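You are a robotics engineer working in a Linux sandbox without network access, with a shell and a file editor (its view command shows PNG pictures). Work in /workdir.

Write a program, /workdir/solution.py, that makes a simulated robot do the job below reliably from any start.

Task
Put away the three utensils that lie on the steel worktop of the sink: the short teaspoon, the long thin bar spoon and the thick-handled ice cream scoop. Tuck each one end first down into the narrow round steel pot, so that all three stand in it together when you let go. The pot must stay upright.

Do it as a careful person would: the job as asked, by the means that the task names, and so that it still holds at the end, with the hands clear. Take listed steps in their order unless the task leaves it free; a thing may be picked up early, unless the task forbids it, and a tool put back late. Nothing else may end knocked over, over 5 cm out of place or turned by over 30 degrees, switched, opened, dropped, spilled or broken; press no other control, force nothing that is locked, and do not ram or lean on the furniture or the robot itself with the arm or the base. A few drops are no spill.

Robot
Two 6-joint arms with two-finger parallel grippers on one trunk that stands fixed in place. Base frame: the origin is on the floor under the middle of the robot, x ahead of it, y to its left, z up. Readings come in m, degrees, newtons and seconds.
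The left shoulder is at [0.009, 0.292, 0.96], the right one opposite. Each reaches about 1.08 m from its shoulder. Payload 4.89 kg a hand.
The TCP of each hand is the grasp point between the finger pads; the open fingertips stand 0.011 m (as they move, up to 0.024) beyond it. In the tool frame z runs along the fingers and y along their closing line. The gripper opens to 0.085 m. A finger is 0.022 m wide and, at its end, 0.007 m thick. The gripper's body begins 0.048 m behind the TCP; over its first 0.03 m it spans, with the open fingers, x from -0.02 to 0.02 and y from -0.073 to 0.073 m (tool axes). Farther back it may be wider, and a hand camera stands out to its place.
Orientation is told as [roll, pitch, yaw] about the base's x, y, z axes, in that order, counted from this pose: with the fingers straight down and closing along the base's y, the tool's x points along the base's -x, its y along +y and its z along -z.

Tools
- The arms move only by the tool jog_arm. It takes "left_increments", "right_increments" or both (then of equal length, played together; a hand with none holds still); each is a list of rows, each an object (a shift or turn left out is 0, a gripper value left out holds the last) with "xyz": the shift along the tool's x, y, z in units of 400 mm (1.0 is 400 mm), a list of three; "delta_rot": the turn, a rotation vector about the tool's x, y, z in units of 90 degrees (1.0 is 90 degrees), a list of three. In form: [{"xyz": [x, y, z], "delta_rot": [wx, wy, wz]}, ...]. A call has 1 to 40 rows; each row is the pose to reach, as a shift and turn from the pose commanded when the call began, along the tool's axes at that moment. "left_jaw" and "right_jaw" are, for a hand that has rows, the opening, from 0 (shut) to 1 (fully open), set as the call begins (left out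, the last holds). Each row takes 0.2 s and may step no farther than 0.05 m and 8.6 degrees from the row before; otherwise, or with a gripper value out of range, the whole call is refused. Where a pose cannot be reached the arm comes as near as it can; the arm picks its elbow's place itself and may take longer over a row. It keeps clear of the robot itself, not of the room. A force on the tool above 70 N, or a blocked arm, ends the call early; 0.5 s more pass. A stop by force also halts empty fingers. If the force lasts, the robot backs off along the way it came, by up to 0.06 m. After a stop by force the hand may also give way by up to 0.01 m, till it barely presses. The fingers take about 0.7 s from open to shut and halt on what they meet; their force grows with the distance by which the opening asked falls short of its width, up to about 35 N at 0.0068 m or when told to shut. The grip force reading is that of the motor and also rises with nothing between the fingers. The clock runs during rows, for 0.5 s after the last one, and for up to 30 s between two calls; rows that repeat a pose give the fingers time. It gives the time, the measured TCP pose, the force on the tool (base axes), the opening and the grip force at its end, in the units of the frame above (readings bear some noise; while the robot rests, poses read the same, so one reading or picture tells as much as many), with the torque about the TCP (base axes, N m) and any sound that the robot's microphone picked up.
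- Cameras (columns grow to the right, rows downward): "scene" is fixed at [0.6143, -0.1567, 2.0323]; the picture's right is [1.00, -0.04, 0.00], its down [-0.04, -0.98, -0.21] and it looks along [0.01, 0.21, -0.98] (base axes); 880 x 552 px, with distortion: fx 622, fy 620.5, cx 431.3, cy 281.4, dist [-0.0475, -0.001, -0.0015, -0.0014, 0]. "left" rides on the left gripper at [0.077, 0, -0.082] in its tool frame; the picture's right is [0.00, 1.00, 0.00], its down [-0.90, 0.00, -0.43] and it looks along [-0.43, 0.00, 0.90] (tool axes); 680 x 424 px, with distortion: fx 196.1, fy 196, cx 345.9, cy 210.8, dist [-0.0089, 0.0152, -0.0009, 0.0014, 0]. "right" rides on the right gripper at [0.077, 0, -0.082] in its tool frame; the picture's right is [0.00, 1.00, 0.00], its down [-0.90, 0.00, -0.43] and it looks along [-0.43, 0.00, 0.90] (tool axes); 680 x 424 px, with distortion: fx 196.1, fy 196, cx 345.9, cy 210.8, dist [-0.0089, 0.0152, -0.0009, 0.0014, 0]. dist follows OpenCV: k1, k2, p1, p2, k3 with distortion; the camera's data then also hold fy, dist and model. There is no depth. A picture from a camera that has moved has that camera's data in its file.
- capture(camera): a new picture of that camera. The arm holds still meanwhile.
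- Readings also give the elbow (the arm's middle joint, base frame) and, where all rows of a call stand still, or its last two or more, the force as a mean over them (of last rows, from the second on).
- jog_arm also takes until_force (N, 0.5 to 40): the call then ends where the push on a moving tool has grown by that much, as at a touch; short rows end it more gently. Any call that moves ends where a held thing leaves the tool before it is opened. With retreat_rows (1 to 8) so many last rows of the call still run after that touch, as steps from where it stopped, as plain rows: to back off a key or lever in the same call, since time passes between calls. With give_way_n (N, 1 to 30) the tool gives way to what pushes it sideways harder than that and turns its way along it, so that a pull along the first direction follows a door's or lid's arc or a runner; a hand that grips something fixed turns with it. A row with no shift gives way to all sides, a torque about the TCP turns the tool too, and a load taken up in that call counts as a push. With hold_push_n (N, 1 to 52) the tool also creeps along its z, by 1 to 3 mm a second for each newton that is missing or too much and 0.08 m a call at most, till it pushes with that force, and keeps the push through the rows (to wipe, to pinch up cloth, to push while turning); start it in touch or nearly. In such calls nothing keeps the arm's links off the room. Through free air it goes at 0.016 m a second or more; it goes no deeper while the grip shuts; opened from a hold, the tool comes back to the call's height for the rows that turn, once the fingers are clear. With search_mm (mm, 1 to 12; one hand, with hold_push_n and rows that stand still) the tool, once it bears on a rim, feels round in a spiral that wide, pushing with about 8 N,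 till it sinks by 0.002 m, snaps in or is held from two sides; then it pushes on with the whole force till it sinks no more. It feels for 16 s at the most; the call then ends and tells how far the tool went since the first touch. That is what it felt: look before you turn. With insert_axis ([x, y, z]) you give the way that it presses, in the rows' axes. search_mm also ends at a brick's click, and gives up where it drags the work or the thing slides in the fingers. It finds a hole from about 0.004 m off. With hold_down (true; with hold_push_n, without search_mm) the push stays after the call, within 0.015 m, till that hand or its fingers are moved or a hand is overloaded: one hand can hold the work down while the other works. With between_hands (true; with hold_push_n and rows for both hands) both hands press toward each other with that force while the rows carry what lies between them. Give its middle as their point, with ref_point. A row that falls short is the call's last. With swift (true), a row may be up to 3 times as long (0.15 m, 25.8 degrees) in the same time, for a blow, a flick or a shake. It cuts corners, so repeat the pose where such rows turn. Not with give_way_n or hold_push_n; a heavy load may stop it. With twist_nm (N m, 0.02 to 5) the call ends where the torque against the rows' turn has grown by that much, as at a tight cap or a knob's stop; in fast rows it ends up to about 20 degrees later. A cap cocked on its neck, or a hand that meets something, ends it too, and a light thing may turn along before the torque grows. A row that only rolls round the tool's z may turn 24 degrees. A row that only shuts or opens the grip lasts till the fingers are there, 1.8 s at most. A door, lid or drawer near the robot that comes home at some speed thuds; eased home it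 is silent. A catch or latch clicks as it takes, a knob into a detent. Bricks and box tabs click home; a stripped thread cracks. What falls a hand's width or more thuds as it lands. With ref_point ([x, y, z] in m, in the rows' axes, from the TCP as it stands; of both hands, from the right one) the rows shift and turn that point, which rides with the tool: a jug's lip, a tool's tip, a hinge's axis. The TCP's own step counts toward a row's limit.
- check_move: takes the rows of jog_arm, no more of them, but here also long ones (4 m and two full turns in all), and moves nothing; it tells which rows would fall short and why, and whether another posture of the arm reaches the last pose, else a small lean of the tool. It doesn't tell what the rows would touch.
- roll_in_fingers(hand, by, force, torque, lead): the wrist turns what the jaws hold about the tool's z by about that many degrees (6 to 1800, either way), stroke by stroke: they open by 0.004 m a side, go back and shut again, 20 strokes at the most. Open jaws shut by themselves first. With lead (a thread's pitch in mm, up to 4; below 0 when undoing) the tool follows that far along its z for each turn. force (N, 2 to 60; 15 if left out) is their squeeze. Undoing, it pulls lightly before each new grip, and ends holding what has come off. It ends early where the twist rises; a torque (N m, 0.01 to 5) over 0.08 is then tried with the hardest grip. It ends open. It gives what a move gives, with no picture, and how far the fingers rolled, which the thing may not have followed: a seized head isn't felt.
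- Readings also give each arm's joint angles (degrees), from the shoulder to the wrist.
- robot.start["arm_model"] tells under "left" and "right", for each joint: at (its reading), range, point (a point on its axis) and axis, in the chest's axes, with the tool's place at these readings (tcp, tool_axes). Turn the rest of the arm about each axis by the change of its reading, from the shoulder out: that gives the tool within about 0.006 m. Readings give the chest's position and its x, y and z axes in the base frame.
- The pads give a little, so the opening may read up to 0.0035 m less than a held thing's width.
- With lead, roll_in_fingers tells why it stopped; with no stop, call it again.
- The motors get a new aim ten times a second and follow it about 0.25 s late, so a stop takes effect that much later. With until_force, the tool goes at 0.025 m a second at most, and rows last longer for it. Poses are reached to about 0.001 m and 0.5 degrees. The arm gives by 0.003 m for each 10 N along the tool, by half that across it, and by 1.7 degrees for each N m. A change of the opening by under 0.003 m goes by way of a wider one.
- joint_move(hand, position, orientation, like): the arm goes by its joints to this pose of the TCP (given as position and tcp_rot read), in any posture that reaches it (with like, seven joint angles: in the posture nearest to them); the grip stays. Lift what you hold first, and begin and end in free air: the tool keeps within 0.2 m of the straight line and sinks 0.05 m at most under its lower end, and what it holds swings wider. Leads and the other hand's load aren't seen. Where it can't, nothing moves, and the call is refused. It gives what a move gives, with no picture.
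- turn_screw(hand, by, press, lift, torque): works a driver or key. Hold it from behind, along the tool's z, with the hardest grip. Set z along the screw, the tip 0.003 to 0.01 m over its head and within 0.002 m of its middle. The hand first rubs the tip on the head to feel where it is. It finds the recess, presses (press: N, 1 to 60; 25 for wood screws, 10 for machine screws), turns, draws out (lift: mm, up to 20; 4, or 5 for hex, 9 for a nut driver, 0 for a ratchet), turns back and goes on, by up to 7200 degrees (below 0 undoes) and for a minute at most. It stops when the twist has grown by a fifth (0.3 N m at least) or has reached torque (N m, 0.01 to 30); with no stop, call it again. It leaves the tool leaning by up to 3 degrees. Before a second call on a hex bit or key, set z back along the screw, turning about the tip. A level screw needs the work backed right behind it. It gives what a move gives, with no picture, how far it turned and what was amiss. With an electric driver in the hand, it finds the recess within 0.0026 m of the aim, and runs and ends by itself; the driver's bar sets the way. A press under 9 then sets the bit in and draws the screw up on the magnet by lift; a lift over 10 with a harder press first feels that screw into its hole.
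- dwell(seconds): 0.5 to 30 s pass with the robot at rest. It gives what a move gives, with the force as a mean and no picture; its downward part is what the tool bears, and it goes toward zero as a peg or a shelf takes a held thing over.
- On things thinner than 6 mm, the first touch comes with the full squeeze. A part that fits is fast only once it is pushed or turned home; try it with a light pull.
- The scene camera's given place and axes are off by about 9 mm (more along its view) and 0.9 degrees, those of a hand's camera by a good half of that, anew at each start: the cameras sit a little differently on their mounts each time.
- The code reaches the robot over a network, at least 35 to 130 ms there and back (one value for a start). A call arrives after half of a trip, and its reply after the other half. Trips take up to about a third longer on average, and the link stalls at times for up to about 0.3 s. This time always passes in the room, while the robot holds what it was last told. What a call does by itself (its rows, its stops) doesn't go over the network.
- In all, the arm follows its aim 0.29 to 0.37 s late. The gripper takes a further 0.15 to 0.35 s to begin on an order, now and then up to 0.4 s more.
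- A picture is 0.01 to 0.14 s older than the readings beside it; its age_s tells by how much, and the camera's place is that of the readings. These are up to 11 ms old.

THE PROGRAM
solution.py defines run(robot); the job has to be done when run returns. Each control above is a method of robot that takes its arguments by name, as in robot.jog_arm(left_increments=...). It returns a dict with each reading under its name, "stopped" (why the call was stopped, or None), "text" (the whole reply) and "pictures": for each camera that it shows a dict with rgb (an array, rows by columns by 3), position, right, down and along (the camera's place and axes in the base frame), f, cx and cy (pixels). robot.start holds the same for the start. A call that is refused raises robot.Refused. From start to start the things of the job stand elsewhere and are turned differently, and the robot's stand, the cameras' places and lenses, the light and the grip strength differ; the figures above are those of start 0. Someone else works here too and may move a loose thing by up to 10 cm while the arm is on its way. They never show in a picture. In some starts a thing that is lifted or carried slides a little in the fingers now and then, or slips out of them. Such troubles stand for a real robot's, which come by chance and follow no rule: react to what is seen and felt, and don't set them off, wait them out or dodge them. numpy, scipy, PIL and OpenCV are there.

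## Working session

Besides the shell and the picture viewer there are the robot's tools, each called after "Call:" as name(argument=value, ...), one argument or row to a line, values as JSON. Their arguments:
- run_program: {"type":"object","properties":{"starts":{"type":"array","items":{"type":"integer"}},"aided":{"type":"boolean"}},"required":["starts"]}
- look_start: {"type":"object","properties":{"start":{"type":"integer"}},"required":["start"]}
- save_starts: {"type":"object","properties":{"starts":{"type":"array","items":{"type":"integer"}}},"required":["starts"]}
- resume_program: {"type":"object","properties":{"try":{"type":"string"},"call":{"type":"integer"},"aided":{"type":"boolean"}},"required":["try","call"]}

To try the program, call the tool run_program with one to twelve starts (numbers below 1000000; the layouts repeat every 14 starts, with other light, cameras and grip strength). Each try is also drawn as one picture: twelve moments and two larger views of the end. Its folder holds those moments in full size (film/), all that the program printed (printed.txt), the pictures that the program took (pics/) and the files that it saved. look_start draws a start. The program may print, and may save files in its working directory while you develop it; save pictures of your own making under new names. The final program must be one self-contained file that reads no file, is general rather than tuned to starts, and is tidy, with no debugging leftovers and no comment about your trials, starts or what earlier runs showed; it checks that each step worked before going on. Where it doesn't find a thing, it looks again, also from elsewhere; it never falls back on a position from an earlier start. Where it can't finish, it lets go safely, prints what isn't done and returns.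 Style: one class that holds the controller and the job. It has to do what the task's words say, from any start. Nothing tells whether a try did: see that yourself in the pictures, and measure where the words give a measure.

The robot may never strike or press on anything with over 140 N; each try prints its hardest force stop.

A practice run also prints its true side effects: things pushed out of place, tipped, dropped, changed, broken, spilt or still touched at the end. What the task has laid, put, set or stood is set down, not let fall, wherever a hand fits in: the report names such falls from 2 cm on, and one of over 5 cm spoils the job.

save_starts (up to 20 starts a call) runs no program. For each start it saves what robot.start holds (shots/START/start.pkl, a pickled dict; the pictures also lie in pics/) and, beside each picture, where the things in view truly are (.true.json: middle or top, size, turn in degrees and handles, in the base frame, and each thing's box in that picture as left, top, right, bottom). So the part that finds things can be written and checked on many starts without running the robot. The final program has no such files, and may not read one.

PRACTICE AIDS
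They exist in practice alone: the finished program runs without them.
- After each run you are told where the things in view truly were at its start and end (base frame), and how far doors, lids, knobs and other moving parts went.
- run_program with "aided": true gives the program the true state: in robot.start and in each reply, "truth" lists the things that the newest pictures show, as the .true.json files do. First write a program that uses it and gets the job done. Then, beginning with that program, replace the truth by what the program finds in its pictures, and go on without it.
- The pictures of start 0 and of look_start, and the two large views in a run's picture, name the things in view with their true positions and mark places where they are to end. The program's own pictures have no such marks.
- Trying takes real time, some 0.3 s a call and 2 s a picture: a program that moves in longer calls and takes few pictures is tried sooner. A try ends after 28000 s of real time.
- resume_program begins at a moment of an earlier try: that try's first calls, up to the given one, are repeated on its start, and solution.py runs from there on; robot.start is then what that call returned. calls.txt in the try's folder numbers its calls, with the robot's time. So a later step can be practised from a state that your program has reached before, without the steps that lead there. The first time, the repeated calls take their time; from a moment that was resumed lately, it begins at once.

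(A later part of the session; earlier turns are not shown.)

```bash
cd /workdir; for s in 3 6; do echo "=== $s"; cut -c1-260 runs/006_start$s/printed.txt | head -120; done
```

```text
=== 3
ready pot:l* d[-6, -3, 0] e35 | bar:l* d[0, 1, -1] yaw+2 el0/0 e35 | scoop:l* d[1, 10, 0] yaw-3 el0/0 e35 | teaspoon:l* d[-9, 1, 0] yaw+2 el0/0 e35 ['p0.89', 'b0.69', 'i0.62', 't0.88'] [[73.6, 1.4, -74.2], [72.8, 0.7, -76.3]] [(array([ 0.97, -0.27,  0.91]), 0.
  obs000 [3] t=11.5 left pot:l* d[1, 0, 0] e3 | bar:l* d[4, 3, -1] yaw+0 el0/0 e6 | scoop:l* d[-1, 5, 0] yaw+0 el0/0 e9 | teaspoon:l* d[4, 1, 0] yaw+1 el0/0 e9  p0.89 b0.58 i0.63 t0.68
PICK ice cream scoop right (0.028, 4, False) cost 0.0 t=11.5
  obs001 [6] t=25.4 right pot:l e3 | bar:l* d[1, 1, -1] yaw+0 el0/0 e4 | scoop:l* d[0, 0, 0] yaw+0 el0/0 e2 | teaspoon:l e9  b0.69 i0.78
  obs002 [8] t=27.5 right pot:l e3 | bar:l e4 | scoop:l* d[0, -1, 0] yaw+0 el0/0 e2 | teaspoon:l e9  i0.70
    [9] t=29.8 rows 7 pos [0.7576, -0.1833, 0.9471] F [-0.5, -0.6, 0.9] gap 0.038 ::  
    [10] t=32.6 rows 12 pos [0.7575, -0.1843, 0.9334] F [-0.5, 0.1, 0.7] gap 0.0385 :: stopped in row 11 (right hand): the force on the tool changed by as mu 
  obs003 [14] t=37.9 right pot:l e3 | bar:l e4 | scoop:h* d[1, -3, 0] yaw+0 el-0/0 | teaspoon:l e9  Hi0.77[2, 0, 0]
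  width 0.0185
  plan cost 0.6 lean 26 dir 7 tool az 60 el 20 v [-19, -5, 21, 0, 6, 2] end [0.7091 0.0712 1.0327]
  obs004 [16] t=44.3 right pot:l* d[1, 0, 0] e3 | bar:l e4 | scoop:h* d[-3, 0, 0] yaw+0 el10/51 | teaspoon:l* d[6, 0, 0] yaw+1 el0/0 e9  Hi0.68[-1, 0, 0] p0.90 t0.70
  plan cost 0.6 lean 25 dir 4 tool az 62 el 18 v [-19, -5, 21, -2, 6, 6] end [0.7085 0.0691 1.0321]
  obs005 [19] t=49.9 right pot:l e3 | bar:l e4 | scoop:h* d[-1, -1, -1] yaw+2 el64/76 | teaspoon:l* d[1, -1, 0] yaw-1 el0/0 e9  Hi0.59[0, 0, 0] t0.73
  plan cost 0.6 lean 25 dir 2 tool az 64 el 16 v [-19, -4, 21, -2, 4, 8] end [0.7091 0.0683 1.0313]
    [21] t=54.0 rows 7 pos [0.7319, 0.0804, 1.1274] F [0.4, 0.8, -1.0] gap 0.0185 ::  
    [22] t=61.5 rows 34 pos [0.7114, 0.0684, 1.0388] F [-0.4, 0.4, -1.3] gap 0.0185 ::  
    [23] t=64.3 rows 11 pos [0.7089, 0.069, 1.03] F [0.3, 1.0, -0.3] gap 0.0185 :: stopped in row 11 (right hand): the force on the tool changed by as mu 
LET GO standing [23]
  obs006 [27] t=75.4 right pot:l* d[-1, -2, 0] e3 | bar:l* d[0, 1, -1] yaw+1 el0/0 e4 | scoop:s* d[1, 0, -3] yaw+4 el58/67 | teaspoon:l* d[-1, -4, 0] yaw-0 el0/0 e8  p0.82 b0.99 t0.57 Si0.77
PICK teaspoon left (0.046, -28, False) cost 0.6 t=75.4
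  obs007 [30] t=90.5 left pot:l e3 | bar:l e4 | scoop:s | teaspoon:l* d[2, 0, 0] yaw+0 el0/0 e2  t0.59
  obs008 [32] t=93.0 left pot:l e3 | bar:l e4 | scoop:s | teaspoon:l* d[-1, -1, 0] yaw+1 el0/0 e2  t0.57
    [33] t=95.8 rows 7 pos [0.9876, 0.1892, 0.947] F [0.0, -0.8, 0.0] gap 0.0483 ::  
    [34] t=98.5 rows 12 pos [0.9932, 0.1927, 0.934] F [0.6, 0.0, 0.8] gap 0.0483 :: stopped in row 11 (left hand): the force on the tool changed by as muc 
  obs009 [39] t=105.1 left pot:l e3 | bar:l e4 | scoop:s | teaspoon:h* d[0, -1, -1] yaw+0 el0/0  Ht0.53[0, 1, 0]
  width 0.0283
LAY DOWN
    [41] t=115.4 rows 10 pos [0.8424, 0.0461, 0.9451] F [-0.5, 0.3, 0.1] gap 0.0283 ::  
    [42] t=117.7 rows 9 pos [0.842, 0.0449, 0.9371] F [0.1, -0.2, -0.3] gap 0.0283 :: stopped in row 9 (left hand): the force on the tool changed by as much 
LET GO lying [42]
PICK teaspoon right (0.046, 12, False) cost 0.1 t=122.0
  obs010 [47] t=136.6 right pot:l e3 | bar:l e4 | scoop:s | teaspoon:l* d[0, -3, 0] yaw-1 el-0/5 e2  t0.80
  obs011 [49] t=138.7 right pot:l e3 | bar:l e4 | scoop:s | teaspoon:l* d[0, -3, 0] yaw-1 el-0/5 e2  t0.76
    [50] t=141.0 rows 7 pos [0.8366, 0.0284, 0.9466] F [-0.2, -0.5, 0.2] gap 0.0491 ::  
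    [51] t=143.9 rows 12 pos [0.8381, 0.032, 0.9329] F [-0.1, 0.2, -0.1] gap 0.0491 :: stopped in row 11 (right hand): the force on the tool changed by as mu 
  obs012 [55] t=149.3 right pot:l e3 | bar:l e4 | scoop:s | teaspoon:h* d[-7, -19, -41] yaw-1 el45/5  Ht0.87[-3, 8, -45]
  width 0.0285
  plan cost 1.8 lean 14 dir 19 tool az 60 el 74 v [-12, -25, 11, -18, -2, -19] end [0.691  0.0545 1.0491]
  obs013 [57] t=157.0 right pot:l* d[0, 1, 0] e3 | bar:l* d[3, 3, -1] yaw+1 el0/0 e4 | scoop:s | teaspoon:h* d[28, 0, -37] yaw-1 el57/12  Ht0.70[0, 0, 0] p0.50 b0.64 Si0.40
  plan cost 1.7 lean 14 dir 18 tool az 50 el 75 v [-11, -26, 12, -18, -5, -18] end [0.6935 0.0578 1.0496]
  obs014 [60] t=165.4 right pot:l* d[1, 1, 0] e4 | bar:l e4 | scoop:s | teaspoon:h* d[29, 23, -28] yaw-11 el72/28  Ht0.58[0, 0, 0] p0.64
  plan cost 1.7 lean 14 dir 18 tool az 45 el 75 v [-11, -26, 12, -19, -5, -18] end [0.6942 0.0586 1.0493]
    [62] t=169.3 rows 7 pos [0.6996, 0.0659, 1.145] F [-0.6, 0.1, -0.4] gap 0.0285 ::  
    [63] t=176.7 rows 33 pos [0.695, 0.0601, 1.057] F [-0.3, 0.9, 0.5] gap 0.0285 ::  
    [64] t=179.0 rows 11 pos [0.6935, 0.0591, 1.051] F [0.3, 0.7, 0.7] gap 0.0285 :: stopped in row 9 (right hand): the force on the tool changed by as muc 
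LET GO standing [64]
  obs015 [68] t=185.9 right pot:l* d[2, 1, 0] e3 | bar:l* d[4, 3, -1] yaw+1 el0/0 e5 | scoop:s* d[0, -3, -4] yaw-44 el65/115 | teaspoon:s* d[20, -1, -26] yaw+151 el59/71  p0.63 b0.65 Si0.55 St0.50
PICK bar spoon right (0.055, 0, True) cost 0.0 t=185.9
  obs016 [70] t=197.1 right pot:l e3 | bar:l* d[2, 1, -1] yaw+1 el0/0 e3 | scoop:s | teaspoon:s  b0.57
  obs017 [72] t=199.8 right pot:l e3 | bar:l* d[2, 1, -1] yaw+1 el0/0 e3 | scoop:s | teaspoon:s  b0.58
    [73] t=202.7 rows 7 pos [0.6276, -0.0989, 0.9471] F [0.8, 0.2, 0.3] gap 0.0242 ::  
    [74] t=205.4 rows 11 pos [0.627, -0.0977, 0.9339] F [0.0, 0.3, 0.2] gap 0.0244 :: stopped in row 11 (right hand): the force on the tool changed by as mu 
  obs018 [78] t=210.3 right pot:l e3 | bar:h | scoop:s | teaspoon:s  Hb0.41[0, 0, 0]
  width 0.0042
  plan cost 2.8 lean 23 dir -19 tool az -13 el 23 v [-9, 25, 27, 13, -2, 18] end [0.7376 0.0806 1.1061]
  obs019 [81] t=221.6 right pot:l* d[0, 2, 0] e3 | bar:h* d[0, -1, 0] yaw+0 el5/36 | scoop:s* d[7, -3, -4] yaw-18 el61/115 | teaspoon:s* d[9, -9, -28] yaw-112 el65/71  Hb0.52[0, 0, 0] p0.67 Si0.43 St0.62
  plan cost 4.2 lean 18 dir -31 tool az -10 el 17 v [2, 25, 27, 10, -4, 14] end [0.725  0.0757 1.1105]
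  obs020 [84] t=230.0 right pot:l e3 | bar:h | scoop:s | teaspoon:s  Hb0.40[15, 3, -27]
  plan cost 4.2 lean 19 dir -31 tool az -8 el 18 v [2, 25, 28, 10, -3, 14] end [0.7272 0.0738 1.1099]
    [86] t=233.9 rows 7 pos [0.7215, 0.062, 1.2061] F [0.3, 0.4, 0.4] gap 0.0042 ::  
    [87] t=237.0 rows 33 pos [0.7232, 0.0656, 1.1781] F [-0.4, -0.1, 0.1] gap 0.0042 :: stopped in row 13 (right hand): the force on the tool changed by as mu 
the bar spoon caught on the way in
  plan cost 4.3 lean 17 dir -40 tool az -7 el 15 v [2, 26, 24, 8, 3, 16] end [0.7175 0.0694 1.1106]
  obs021 [91] t=246.3 right pot:l* d[0, 2, 0] e3 | bar:h | scoop:s | teaspoon:s* d[6, -10, -30] yaw-113 el65/73  Hb0.41[-1, 0, 0] p0.74 Si0.41 St0.58
  obs022 [93] t=251.3 right pot:l* d[0, 2, 0] e3 | bar:h* d[0, 0, -1] yaw+0 el-23/36 | scoop:s | teaspoon:s* d[24, -22, -27] yaw+177 el59/73  Hb0.61[0, 0, 0] p0.75 Si0.40 St0.56
  plan cost 1.8 lean 22 dir -23 tool az -6 el 21 v [-7, 25, 25, 11, 0, 12] end [0.7299 0.0771 1.1078]
  obs023 [96] t=260.4 right pot:l e3 | bar:h | scoop:s | teaspoon:s  Hb0.37[0, 0, 0]
  plan cost 1.1 lean 24 dir -11 tool az -14 el 24 v [-13, 22, 26, 14, -4, 13] end [0.7362 0.0887 1.1057]
    [98] t=265.0 rows 7 pos [0.745, 0.0801, 1.2017] F [-0.1, 0.2, -0.4] gap 0.0042 ::  
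    [99] t=268.1 rows 33 pos [0.7423, 0.0835, 1.1742] F [0.4, -0.6, -0.4] gap 0.0042 :: stopped in row 13 (right hand): the force on the tool changed by as mu 
the bar spoon caught on the way in
LAY DOWN
    [103] t=282.2 rows 10 pos [0.7843, -0.1055, 0.9439] F [0.2, -0.7, 0.4] gap 0.0042 ::  
    [104] t=284.4 rows 9 pos [0.784, -0.106, 0.9349] F [0.5, 0.4, 0.5] gap 0.0042 :: stopped in row 9 (right hand): the force on the tool changed by as muc 
LET GO lying [104]
PICK bar spoon right (0.03, 0, True) cost 0.0 t=288.6
  obs024 [108] t=292.8 right pot:l e3 | bar:l* d[2, -1, -1] yaw-0 el-0/0 e3 | scoop:s | teaspoon:s  b0.58
  obs025 [110] t=295.6 right pot:l e3 | bar:l* d[1, -1, -1] yaw-0 el-0/0 e3 | scoop:s | teaspoon:s  b0.58
    [111] t=298.5 rows 7 pos [0.788, -0.081, 0.9465] F [-0.3, -0.4, -0.8] gap 0.0238 ::  
    [112] t=301.1 rows 11 pos [0.788, -0.0821, 0.9338] F [0.1, 0.5, 0.7] gap 0.0238 :: stopped in row 10 (right hand): the force on the tool changed by as mu 
  obs026 [116] t=306.0 right pot:l e3 | bar:h | scoop:s | teaspoon:s  Hb0.38[1, 0, 0]
  width 0.0041
  plan cost 0.8 lean 27 dir 6 tool az -16 el 25 v [-21, 14, 24, 19, -2, 14] end [0.7273 0.1042 1.0806]
  obs027 [118] t=311.9 right pot:l* d[-1, 2, 0] e3 | bar:h* d[0, -1, 0] yaw-0 el5/35 | scoop:s | teaspoon:s* d[6, -12, -28] yaw-110 el62/76  Hb0.55[0, 0, 0] p0.66 Si0.36 St0.63
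  plan cost 6.0 lean 18 dir 3 tool az -13 el 18 v [-5, 16, 24, 18, 2, 14] end [0.7196 0.1013 1.0871]
  obs028 [121] t=320.2 right pot:l e3 | bar:h* d[-1, -1, 1] yaw+1 el72/72 | scoop:s | teaspoon:s  Hb0.52[0, 0, 0]
  plan cost 4.6 lean 16 dir -11 tool az -11 el 17 v [-1, 20, 24, 16, -2, 16] end [0.7161 0.0941 1.0884]
    [123] t=324.3 rows 7 pos [0.7149, 0.0904, 1.1839] F [0.2, -0.3, 0.1] gap 0.0041 ::  
    [124] t=327.7 rows 33 pos [0.7149, 0.0913, 1.1543] F [-0.2, -0.7, -0.8] gap 0.0041 :: stopped in row 14 (right hand): the force on the tool changed by as mu 
the bar spoon caught on the way in
  plan cost 3.5 lean 17 dir -22 tool az -13 el 17 v [1, 25, 26, 15, 2, 16] end [0.7188 0.0898 1.0878]
  obs029 [128] t=337.4 right pot:l* d[-1, 2, 0] e3 | bar:h* d[-9, -22, 10] yaw+22 el-11/51 | scoop:s* d[-1, 2, -4] yaw-6 el65/113 | teaspoon:s* d[25, -19, -24] yaw-152 el60/76  Hb0.51[21, 4, -29] p0.77 Si0.56 St0.74
no way into the pot for the bar spoon as it is held
LAY DOWN
    [130] t=349.6 rows 10 pos [0.7604, -0.1614, 0.9441] F [0.8, 0.4, 0.5] gap 0.0046 ::  
    [131] t=351.8 rows 9 pos [0.7601, -0.1612, 0.9367] F [1.1, 0.4, 0.7] gap 0.0046 :: stopped in row 8 (right hand): the force on the tool changed by as muc 
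LET GO lying [131]
PICK bar spoon right (0.055, 0, True) cost 0.0 t=356.1
  obs030 [135] t=361.6 right pot:l e3 | bar:l* d[2, 1, -1] yaw-1 el-0/0 e4 | scoop:s | teaspoon:s  b0.67
  obs031 [137] t=364.6 right pot:l e3 | bar:l* d[2, 0, -1] yaw-1 el-0/0 e3 | scoop:s | teaspoon:s  b0.60
    [138] t=367.5 rows 7 pos [0.771, -0.1961, 0.9465] F [0.3, -0.5, -0.4] gap 0.0242 ::  
    [139] t=370.2 rows 11 pos [0.7717, -0.1963, 0.9341] F [0.2, -0.2, 0.0] gap 0.0242 :: stopped in row 10 (right hand): the force on the tool changed by as mu 
  obs032 [143] t=375.2 right pot:l e3 | bar:h* d[0, 0, -1] yaw+0 el0/0 | scoop:s | teaspoon:s  Hb0.45[0, 1, 0]
  width 0.0038
  plan cost 2.9 lean 24 dir 91 tool az 46 el 17 v [21, -16, 21, 23, 17, -7] end [0.6963 0.1242 1.1043]
  obs033 [145] t=383.0 right pot:l* d[0, -1, 0] e3 | bar:h | scoop:s | teaspoon:s* d[24, -15, -26] yaw-135 el57/76  Hb0.41[0, 0, 0] p0.68 Si0.32 St0.85
  obs034 [147] t=389.0 right pot:l* d[-1, -2, 0] e4 | bar:h* d[1, 0, -1] yaw-1 el23/34 | scoop:s | teaspoon:s* d[4, -14, -21] yaw-108 el66/76  Hb0.62[0, 0, 0] p0.79 Si0.36 St0.57
  plan cost 1.8 lean 25 dir 110 tool az 52 el 14 v [23, -10, 10, 29, 16, -3] end [0.674  0.1235 1.1012]
  obs035 [150] t=398.4 right pot:l e4 | bar:h | scoop:s | teaspoon:s  Hb0.30[-1, 0, 0]
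  plan cost 1.7 lean 24 dir 109 tool az 49 el 13 v [24, -10, 11, 28, 16, -3] end [0.6746 0.1235 1.1014]
    [152] t=402.4 rows 7 pos [0.6675, 0.1303, 1.1976] F [0.6, -0.2, -1.7] gap 0.0038 ::  
    [153] t=409.8 rows 33 pos [0.6744, 0.124, 1.1085] F [-0.7, -0.3, 0.8] gap 0.0045 ::  
    [154] t=412.1 rows 10 pos [0.6748, 0.1239, 1.1019] F [-1.4, 0.3, -0.1] gap 0.0043 :: stopped in row 9 (right hand): the force on the tool changed by as muc 
LET GO standing [154]
  obs036 [158] t=419.8 right pot:l* d[-2, 0, 0] e4 | bar:s* d[-4, -3, 10] yaw+22 el68/59 | scoop:s* d[-7, -2, 1] yaw-73 el69/113 | teaspoon:s* d[30, -34, -17] yaw-163 el65/77  p0.75 Si0.48 St0.65 Sb0.46
END t 427.9 cpu 73 {'pot': 'lying', 'bar spoon': 'standing', 'ice cream scoop': 'standing', 'teaspoon': 'standing'}
=== 6
ready pot:l* d[1, 5, 0] e35 | bar:l* d[-1, 6, -1] yaw+0 el0/0 e35 | scoop:l* d[4, 9, 0] yaw-1 el-0/0 e35 | teaspoon:l* d[0, 7, 0] yaw+0 el0/0 e35 ['p0.90', 'b0.87', 'i0.83', 't0.91'] [[70.3, -3.0, -77.1], [79.1, 2.6, -82.6]] [(array([ 1.03, -0.08,  0.91]), 0.0
  obs000 [3] t=12.4 left pot:l* d[0, 0, 0] e3 | bar:l* d[-2, 1, -1] yaw+0 el0/0 e3 | scoop:l e35 | teaspoon:l e35  p0.85 b0.88
  obs001 [5] t=15.9 left pot:l* d[0, 0, 0] e4 | bar:l* d[-2, -5, -1] yaw-3 el0/0 e4 | scoop:l* d[0, 1, 0] yaw+1 el-0/0 e3 | teaspoon:l* d[55, -122, 0] yaw+41 el-0/0 e4  p0.69 b0.63 i0.74 t0.76
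PICK ice cream scoop left (0.028, 4, False) cost 0.0 t=15.9
  obs002 [7] t=25.3 left pot:l* d[1, -1, 0] e3 | bar:l e4 | scoop:l* d[0, 0, 0] yaw+1 el-0/0 e2 | teaspoon:l e4  p0.87 b0.46 i0.82
  obs003 [9] t=28.2 left pot:l e3 | bar:l e4 | scoop:l* d[6, 9, 0] yaw-7 el-0/2 e2 | teaspoon:l e4  i0.67
the ice cream scoop lies otherwise than planned for
PICK ice cream scoop right (0.028, 4, False) cost 0.0 t=28.2
  obs004 [12] t=43.1 right pot:l e3 | bar:l e4 | scoop:l* d[2, 3, 0] yaw-2 el-0/1 e2 | teaspoon:l e4  i0.76
  obs005 [14] t=46.0 right pot:l e3 | bar:l e4 | scoop:l* d[2, 3, 0] yaw-2 el-0/1 e2 | teaspoon:l e4  i0.67
    [15] t=48.3 rows 7 pos [0.7221, 0.0555, 0.9472] F [-0.3, 0.0, -0.6] gap 0.038 ::  
    [16] t=51.3 rows 12 pos [0.7223, 0.0554, 0.9334] F [0.0, -0.1, 0.1] gap 0.0382 :: stopped in row 12 (right hand): the force on the tool changed by as mu 
  obs006 [20] t=56.5 right pot:l e3 | bar:l e4 | scoop:h* d[-1, 2, 0] yaw-1 el-0/4 | teaspoon:l e4  Hi0.46[1, 1, 0]
  width 0.0186
  plan cost 0.7 lean 25 dir 49 tool az 33 el 28 v [-17, -10, 8, 20, -9, -1] end [0.8776 0.179  1.0344]
  obs007 [22] t=60.9 right pot:l* d[0, -1, 0] e3 | bar:l* d[0, -1, -1] yaw-0 el0/0 e4 | scoop:h* d[-1, 2, -1] yaw-0 el-3/46 | teaspoon:l e4  Hi0.55[1, 0, 0] p0.87 b0.83
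  plan cost 0.6 lean 26 dir 58 tool az 26 el 26 v [-12, -16, 10, 19, -10, -4] end [0.8754 0.1817 1.0335]
  obs008 [25] t=69.0 right pot:l e3 | bar:l e4 | scoop:h* d[0, -2, -3] yaw-2 el64/69 | teaspoon:l e4  Hi0.66[0, 0, 0]
  plan cost 0.6 lean 26 dir 60 tool az 24 el 25 v [-11, -16, 9, 19, -9, -3] end [0.8743 0.1822 1.0334]
    [27] t=72.8 rows 7 pos [0.8768, 0.1946, 1.1293] F [0.1, -0.1, -1.2] gap 0.0186 ::  
    [28] t=80.1 rows 33 pos [0.8742, 0.1822, 1.0409] F [-0.3, -1.1, -0.7] gap 0.0186 ::  
    [29] t=83.1 rows 11 pos [0.8744, 0.1827, 1.0317] F [0.1, 0.7, 0.8] gap 0.0186 :: stopped in row 11 (right hand): the force on the tool changed by as mu 
LET GO standing [29]
  obs009 [33] t=93.9 right pot:l* d[-1, 0, 0] e3 | bar:l e4 | scoop:s* d[-3, -3, 1] yaw-2 el60/59 | teaspoon:l e4  p0.94 Si0.73
PICK teaspoon right (0.046, 20, False) cost 0.3 t=93.9
  obs010 [35] t=102.4 right pot:l e3 | bar:l e4 | scoop:s | teaspoon:l* d[0, -1, 0] yaw+1 el0/0 e3  t0.91
the teaspoon lies otherwise than planned for
PICK teaspoon left (0.046, 12, False) cost 0.1 t=102.4
  obs011 [39] t=119.9 left pot:l e3 | bar:l e4 | scoop:s | teaspoon:l* d[0, 1, 0] yaw+0 el0/0 e2  t0.93
  obs012 [41] t=122.0 left pot:l e3 | bar:l e4 | scoop:s | teaspoon:l* d[0, 0, 0] yaw+0 el0/0 e2  t0.82
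    [42] t=124.2 rows 7 pos [0.6609, 0.396, 0.9473] F [0.7, -0.3, -0.6] gap 0.0484 ::  
    [43] t=127.0 rows 12 pos [0.6633, 0.3939, 0.933] F [-0.1, -0.5, 0.9] gap 0.0484 :: stopped in row 11 (left hand): the force on the tool changed by as muc 
  obs013 [47] t=132.9 left pot:l e3 | bar:l e4 | scoop:s | teaspoon:h* d[-2, 2, -1] yaw+0 el-3/0  Ht0.98[-3, 3, 3]
  width 0.0285
  plan cost 2.1 lean 15 dir -95 tool az -33 el 20 v [-19, 20, -22, -4, -16, 10] end [0.834  0.1629 1.0301]
  obs014 [49] t=137.3 left pot:l* d[-2, 0, 0] e3 | bar:l* d[-2, -5, -1] yaw+2 el-0/0 e3 | scoop:s* d[-3, -2, -2] yaw+4 el61/59 | teaspoon:h* d[-2, 1, -2] yaw+1 el-22/25  Ht1.03[0, 0, 0] p0.85 b0.54 Si0.62
  plan cost 1.6 lean 16 dir -82 tool az -27 el 23 v [-22, 16, -19, -11, -17, 5] end [0.836  0.1547 1.0304]
  obs015 [53] t=150.8 left pot:l* d[1, -4, 0] e3 | bar:l e3 | scoop:s | teaspoon:h* d[1, -1, 3] yaw+8 el70/79  Ht0.63[0, 0, 0] p0.67
  plan cost 1.6 lean 16 dir -81 tool az -19 el 21 v [-23, 16, -19, -11, -16, 7] end [0.8384 0.1477 1.0296]
    [55] t=155.0 rows 7 pos [0.8447, 0.139, 1.1254] F [0.6, -0.5, -0.5] gap 0.0285 ::  
    [56] t=162.4 rows 33 pos [0.8394, 0.147, 1.037] F [0.2, -0.5, -0.2] gap 0.0285 ::  
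    [57] t=164.4 rows 10 pos [0.8391, 0.1479, 1.0325] F [0.8, 0.2, 1.6] gap 0.0285 :: stopped in row 7 (left hand): the force on the tool changed by as much 
LET GO standing [57]
  obs016 [61] t=174.0 left pot:l* d[-1, -1, 0] e3 | bar:l* d[-2, -1, -1] yaw+0 el0/0 e3 | scoop:s* d[-3, -4, -3] yaw+2 el61/60 | teaspoon:s* d[10, 18, -2] yaw-120 el62/64  p0.80 b0.46 Si0.71 St0.58
PICK bar spoon left (0.055, 0, True) cost 0.0 t=174.0
  obs017 [64] t=187.4 left pot:l e3 | bar:l* d[-2, 0, -1] yaw+0 el0/0 e3 | scoop:s | teaspoon:s  b0.90
  obs018 [66] t=189.4 left pot:l e3 | bar:l* d[-1, 0, -1] yaw-0 el0/0 e3 | scoop:s | teaspoon:s  b0.68
    [67] t=191.7 rows 7 pos [0.7759, 0.2422, 0.9467] F [-0.2, -0.4, 0.1] gap 0.0242 ::  
    [68] t=194.5 rows 11 pos [0.7764, 0.2417, 0.9339] F [-0.2, 0.2, 0.9] gap 0.0242 :: stopped in row 11 (left hand): the force on the tool changed by as muc 
  obs019 [72] t=199.3 left pot:l e3 | bar:h* d[-1, -1, 0] yaw-0 el0/0 | scoop:s | teaspoon:s  Hb0.73[0, 0, 0]
  width 0.0041
LAY DOWN
    [74] t=210.2 rows 10 pos [0.7698, 0.2217, 0.9424] F [-0.3, 0.5, 0.3] gap 0.0041 ::  
    [75] t=212.3 rows 9 pos [0.769, 0.2224, 0.9349] F [0.2, 0.1, 0.3] gap 0.0041 :: stopped in row 8 (left hand): the force on the tool changed by as much 
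LET GO lying [75]
PICK bar spoon left (0.055, 0, False) cost 0.0 t=216.6
  obs020 [80] t=227.7 left pot:l e3 | bar:l* d[0, 2, -1] yaw-0 el0/0 e2 | scoop:s | teaspoon:s  b0.78
  obs021 [82] t=229.8 left pot:l e3 | bar:l* d[0, 4, -1] yaw-0 el0/0 e2 | scoop:s | teaspoon:s  b0.82
    [83] t=232.0 rows 7 pos [0.7682, 0.2256, 0.9467] F [-0.1, -0.5, 0.5] gap 0.024 ::  
    [84] t=234.6 rows 11 pos [0.7688, 0.2252, 0.9338] F [-0.6, 0.8, 1.5] gap 0.024 :: stopped in row 10 (left hand): the force on the tool changed by as muc 
  obs022 [88] t=239.6 left pot:l e3 | bar:h* d[-1, 4, 0] yaw+0 el0/0 | scoop:s | teaspoon:s  Hb0.62[0, 0, 0]
  width 0.0041
LAY DOWN
    [90] t=244.1 rows 10 pos [0.7707, 0.2232, 0.9441] F [-0.6, 0.2, -1.5] gap 0.0041 ::  
    [91] t=246.3 rows 9 pos [0.7703, 0.2232, 0.9351] F [0.1, -1.1, 0.9] gap 0.0041 :: stopped in row 8 (left hand): the force on the tool changed by as much 
LET GO lying [91]
PICK bar spoon left (0.055, 0, False) cost 0.0 t=250.4
  obs023 [95] t=254.4 left pot:l e3 | bar:l* d[-1, 3, -1] yaw+0 el0/0 e2 | scoop:s | teaspoon:s  b0.78
  obs024 [97] t=256.5 left pot:l e3 | bar:l* d[0, 4, -1] yaw+0 el0/0 e2 | scoop:s | teaspoon:s  b0.84
    [98] t=258.8 rows 7 pos [0.7692, 0.2223, 0.9467] F [-0.1, -0.3, 0.3] gap 0.0239 ::  
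    [99] t=261.4 rows 11 pos [0.7692, 0.2231, 0.934] F [0.3, -0.1, 0.5] gap 0.0239 :: stopped in row 10 (left hand): the force on the tool changed by as muc 
  obs025 [103] t=266.4 left pot:l e3 | bar:h* d[0, 4, -1] yaw+1 el0/0 | scoop:s | teaspoon:s  Hb0.59[0, 0, 0]
  width 0.0038
LAY DOWN
    [105] t=271.1 rows 10 pos [0.77, 0.2224, 0.943] F [0.0, 0.2, 0.1] gap 0.0038 ::  
    [106] t=273.1 rows 9 pos [0.7703, 0.2223, 0.9348] F [0.0, 0.2, 0.9] gap 0.0038 :: stopped in row 8 (left hand): the force on the tool changed by as much 
LET GO lying [106]
PICK bar spoon left (0.055, 0, False) cost 0.0 t=277.4
  obs026 [110] t=281.5 left pot:l e3 | bar:l* d[0, 2, -1] yaw+0 el0/0 e2 | scoop:s | teaspoon:s  b0.84
  obs027 [112] t=283.6 left pot:l e3 | bar:l* d[0, 3, -1] yaw+1 el0/0 e2 | scoop:s | teaspoon:s  b0.85
    [113] t=285.8 rows 7 pos [0.7684, 0.2216, 0.9463] F [-0.2, -0.3, -0.1] gap 0.0242 ::  
    [114] t=288.5 rows 11 pos [0.7695, 0.2217, 0.9341] F [-1.1, 0.0, -0.2] gap 0.0242 :: stopped in row 11 (left hand): the force on the tool changed by as muc 
  obs028 [118] t=293.3 left pot:l e3 | bar:h* d[0, 2, -1] yaw+1 el0/0 | scoop:s | teaspoon:s  Hb0.60[1, 0, 0]
  width 0.0039
LAY DOWN
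    [120] t=297.7 rows 10 pos [0.7693, 0.2226, 0.9436] F [-0.3, 0.8, -0.5] gap 0.0039 ::  
    [121] t=299.9 rows 9 pos [0.7687, 0.2234, 0.935] F [0.2, 0.2, 0.6] gap 0.0039 :: stopped in row 8 (left hand): the force on the tool changed by as much 
LET GO lying [121]
PICK bar spoon left (0.055, 0, False) cost 0.0 t=303.9
  obs029 [125] t=308.0 left pot:l e3 | bar:l* d[0, 2, -1] yaw+0 el0/0 e2 | scoop:s | teaspoon:s  b0.84
  obs030 [127] t=310.1 left pot:l e3 | bar:l* d[0, 2, -1] yaw+0 el0/0 e2 | scoop:s | teaspoon:s  b0.83
    [128] t=312.3 rows 7 pos [0.7689, 0.2227, 0.9469] F [0.2, 0.1, -0.2] gap 0.0242 ::  
    [129] t=314.9 rows 11 pos [0.7691, 0.2229, 0.934] F [-0.4, 0.6, 1.2] gap 0.0242 :: stopped in row 10 (left hand): the force on the tool changed by as muc 
  obs031 [133] t=319.9 left pot:l e3 | bar:h* d[0, 3, 0] yaw+1 el0/0 | scoop:s | teaspoon:s  Hb0.54[-1, 0, 0]
  width 0.0042
LAY DOWN
    [135] t=324.4 rows 10 pos [0.7683, 0.2211, 0.9427] F [1.0, 0.0, -0.2] gap 0.0042 ::  
    [136] t=326.6 rows 9 pos [0.768, 0.2213, 0.9349] F [0.3, -0.3, 0.3] gap 0.0042 :: stopped in row 8 (left hand): the force on the tool changed by as much 
LET GO lying [136]
PICK bar spoon left (0.055, 0, False) cost 0.0 t=330.7
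  obs032 [140] t=334.7 left pot:l e3 | bar:l* d[0, 2, -1] yaw-0 el0/0 e2 | scoop:s | teaspoon:s  b0.83
  obs033 [142] t=336.7 left pot:l e3 | bar:l* d[0, 2, -1] yaw-0 el0/0 e2 | scoop:s | teaspoon:s  b0.80
    [143] t=338.9 rows 7 pos [0.7682, 0.2213, 0.9474] F [0.5, -0.2, -0.1] gap 0.024 ::  
    [144] t=341.8 rows 11 pos [0.769, 0.2218, 0.934] F [0.1, -0.6, 0.8] gap 0.024 :: stopped in row 11 (left hand): the force on the tool changed by as muc 
  obs034 [148] t=346.6 left pot:l e3 | bar:h* d[0, 3, 0] yaw+1 el0/0 | scoop:s | teaspoon:s  Hb0.60[-1, 0, 0]
  width 0.0039
LAY DOWN
    [150] t=351.1 rows 10 pos [0.7693, 0.2216, 0.9435] F [-0.5, -0.1, 0.1] gap 0.0039 ::  
    [151] t=353.2 rows 9 pos [0.7691, 0.2217, 0.9348] F [0.2, 0.2, 0.1] gap 0.0039 :: stopped in row 8 (left hand): the force on the tool changed by as much 
LET GO lying [151]
PICK bar spoon left (0.055, 0, False) cost 0.0 t=357.3
  obs035 [155] t=361.2 left pot:l e3 | bar:l* d[-1, 2, -1] yaw-0 el0/0 e2 | scoop:s | teaspoon:s  b0.79
  obs036 [157] t=363.3 left pot:l e3 | bar:l* d[-1, 3, -1] yaw-0 el0/0 e2 | scoop:s | teaspoon:s  b0.84
    [158] t=365.5 rows 7 pos [0.7687, 0.2229, 0.9459] F [0.0, 0.6, 0.4] gap 0.0241 ::  
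    [159] t=368.1 rows 11 pos [0.7685, 0.2226, 0.9339] F [-1.3, 1.0, 1.2] gap 0.0241 :: stopped in row 10 (left hand): the force on the tool changed by as muc 
  obs037 [163] t=373.1 left pot:l e3 | bar:h* d[0, 4, 0] yaw-0 el-0/0 | scoop:s | teaspoon:s  Hb0.54[-1, 0, 0]
  width 0.0039
LAY DOWN
    [165] t=377.6 rows 10 pos [0.768, 0.2214, 0.9427] F [0.3, -0.3, -1.1] gap 0.0039 ::  
    [166] t=379.7 rows 9 pos [0.7679, 0.2216, 0.9348] F [0.8, 0.1, 0.6] gap 0.0039 :: stopped in row 8 (left hand): the force on the tool changed by as much 
```

View /workdir/runs/006_start3/film.png

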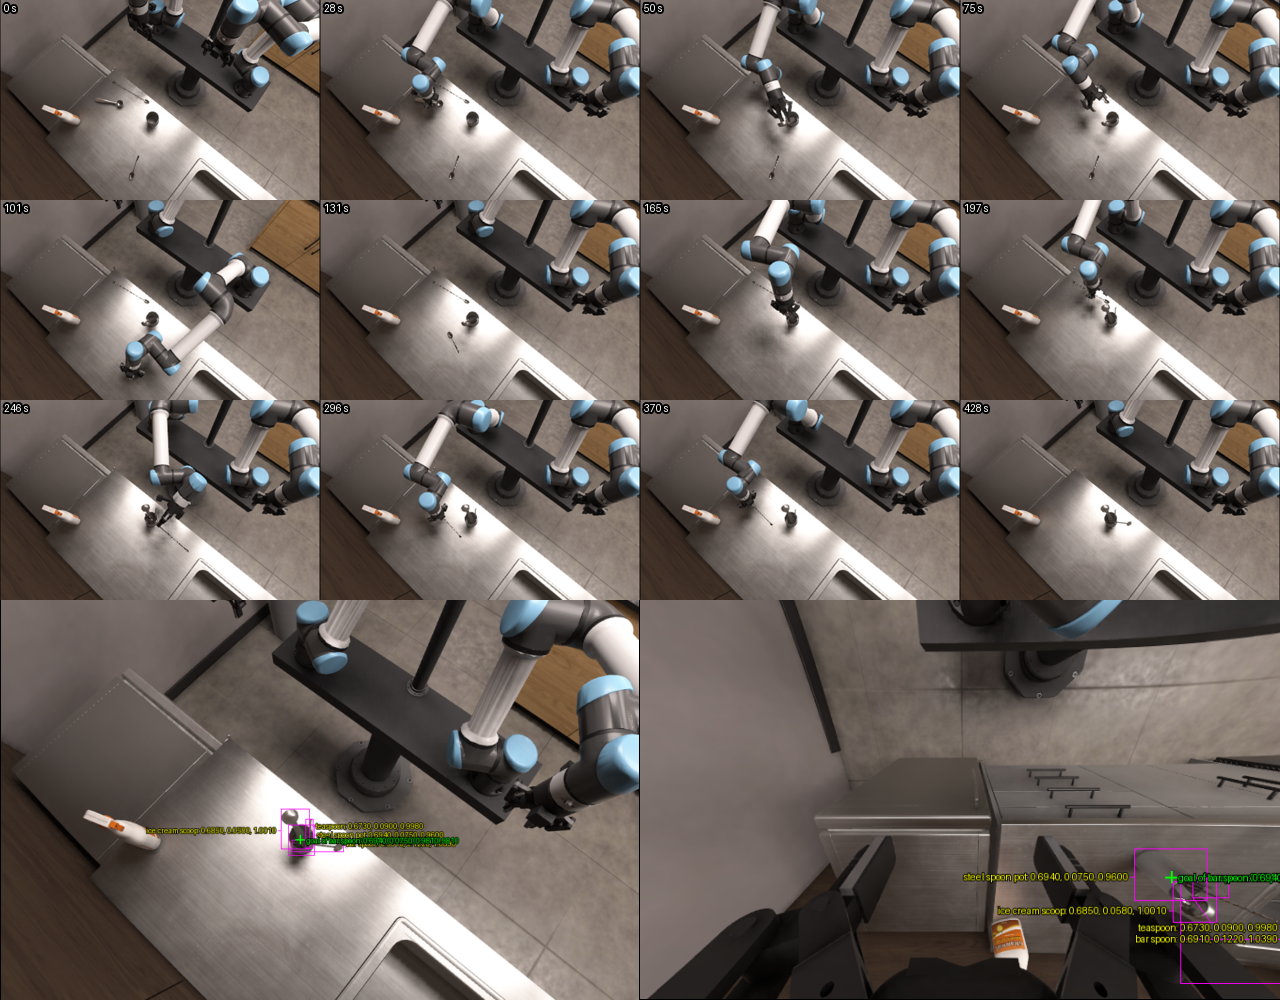

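```bash
cd /workdir/dev; cat ob.py; cat t12.py | head -60; cat replay.py
```

```text
import sys,glob,pickle; sys.path.insert(0,'/workdir/dev')
from sol import *
import sol
np.set_printoptions(precision=2,suppress=True,linewidth=200)
SH={t.name:t for t in (POT,)+UTENSILS}
def load_obs(run,n,which='before'):
    f=glob.glob(f'/workdir/runs/{run:03d}_*/obs{n:03d}.pkl')[0]
    d=pickle.load(open(f,'rb')); d['pic']['rgb']=cv2.imdecode(d['pic']['rgb'],1)
    st=int(f.split('start')[1].split('/')[0]); s0=pickle.load(open('/workdir/shots/0/start.pkl','rb'))
    job=Job.__new__(Job); s=d[which]
    job.now=s['now']; job.arms={h:read_arm(s0,h) for h in HANDS}; job.mounts=s['mounts']; job.hand=s['hand']
    job.items={k:Record(shape=SH[k],**v) for k,v in s['items'].items()}; job.pot=job.items['pot']; job.utensils=[job.items[t.name] for t in UTENSILS]
    job.load=job.items[s['load']] if s['load'] else None
    job.spots=grid(np.arange(0.6,1.25,0.01),np.arange(-0.6,0.8,0.01),[WORKTOP])[None]; job.orange=np.zeros(job.spots.shape[:2])
    job.robot=Record(capture=lambda camera:dict(pictures={camera:d['pic']}))
    return job,d
def count(run): return len(glob.glob(f'/workdir/runs/{run:03d}_*/obs*.pkl'))
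def overlay(im,view,thing,T,k,col):
    for a,b in (project(view,contour(thing,T[None],place(view.pose)))[0]+0.5)*k-0.5:
        m=(a+b)/2
        if np.abs(m).max()<1e4: cv2.circle(im,tuple(np.rint(m*16).astype(int).tolist()),14,col,-1,cv2.LINE_AA,4)
def shot(job,d,k=2,around=None,size=(200,150),gamma=0.7):
    v=job.view(d['cam']); im=cv2.resize((255*(v.rgb[...,::-1]/255)**gamma).astype(np.uint8),None,fx=k,fy=k,interpolation=cv2.INTER_CUBIC)
    for it,col in zip(job.items.values(),((0,255,0),(0,255,255),(0,0,255),(255,0,255))):
        if it.pose is not None: overlay(im,v,it.shape,job.where(it),k,col if it.shown else (255,128,0))
    if around is not None:
        c=project(v,around); x=int(np.clip(c[0]-size[0]/2,0,v.rgb.shape[1]-size[0])); y=int(np.clip(c[1]-size[1]/2,0,v.rgb.shape[0]-size[1]))
        im=im[y*k:(y+size[1])*k,x*k:(x+size[0])*k]
    return im
def sheet(ims,cols,name='/workdir/m0.png'):
    while len(ims)%cols: ims.append(np.zeros_like(ims[0]))
    cv2.imwrite(name,np.vstack([np.hstack(ims[i:i+cols]) for i in range(0,len(ims),cols)]))
if __name__=='__main__':
    mode=sys.argv[1]; ims=[]
    for a in sys.argv[2:]:
        run,n=map(int,a.split(':')); job,d=load_obs(run,n,'after')
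        im=shot(job,d,3,place(job.pot.pose)+0.11*EZ,(170,170)) if mode=='pot' else shot(job,d,2,place(job.tool(job.hand))+job.tool(job.hand)[:3,0]*0.03,(240,340)) if mode=='hand' else cv2.resize(shot(job,d,2),None,fx=0.65,fy=0.65,interpolation=cv2.INTER_AREA)
        im=im.copy(); cv2.putText(im,a,(5,20),0,0.7,(255,255,255),2); ims.append(im)
    sheet(ims,min(len(ims),2 if mode=='full' else 4))
from ob import *
H={'teaspoon':.007,'ice cream scoop':.013,'bar spoon':.0035}
def true_pose(th): return pose(np.array(th['centre'])-H[th['name']]*EZ,axes_from(heading(th['yaw']*DEG),EZ))
if __name__=='__main__':
  ims=[]
  for n,name in ((3,'ice cream scoop'),(4,'ice cream scoop'),(9,'teaspoon'),(10,'teaspoon'),(15,'bar spoon'),(16,'bar spoon')):
    job,d=load_obs(5,n,'after'); it=job.items[name]; it.state='lying'; it.pose=true_pose(d['truth'][name]); it.shown=True
    im=shot(job,d,3,gamma=0.6); ims.append(im[:1080,870:1210])
  sheet(ims,6)
# replays logged observations with the present code
import sys; sys.path[:0]=['/workdir/dev','/workdir']
import ob, solution as S, numpy as np, os, time
ob.Job=S.Job; ob.SH={t.name:t for t in (S.POT,)+S.UTENSILS}; ob.UTENSILS=S.UTENSILS
os.chdir('/tmp')
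def replay(run,n):
    job,d=ob.load_obs(run,n); job.robot.calls=0
    S._S.truth=d['truth']; S._S.pic=dict(rgb=np.zeros((2,2,3),np.uint8)); S._S.cam=d['cam']; S._S.n=n
    job.observe(*((job.items[d['sought']],d['spot']) if d['sought'] else ()))
    return job,d
if __name__=='__main__':
    mode=sys.argv[1]; ims=[]
    for a in sys.argv[2:]:
        run,n=(a+':').split(':')[:2]
        for n in (range(ob.count(int(run))) if not n else [int(n)]):
            job,d=replay(int(run),n)
            if mode=='pot': im=ob.shot(job,d,3,S.place(job.pot.pose)+0.12*S.EZ,(170,170))
            elif mode=='hand': im=ob.shot(job,d,2,S.place(job.tool(job.hand))+job.tool(job.hand)[:3,0]*0.03,(240,340))
            elif mode=='full': im=S.cv2.resize(ob.shot(job,d,2),None,fx=0.65,fy=0.65,interpolation=S.cv2.INTER_AREA)
            else: continue
            im=im.copy(); S.cv2.putText(im,f'{run}:{n}',(5,20),0,0.7,(255,255,255),2); ims.append(im)
    if ims: ob.sheet(ims,min(len(ims),2 if mode=='full' else 4))
```

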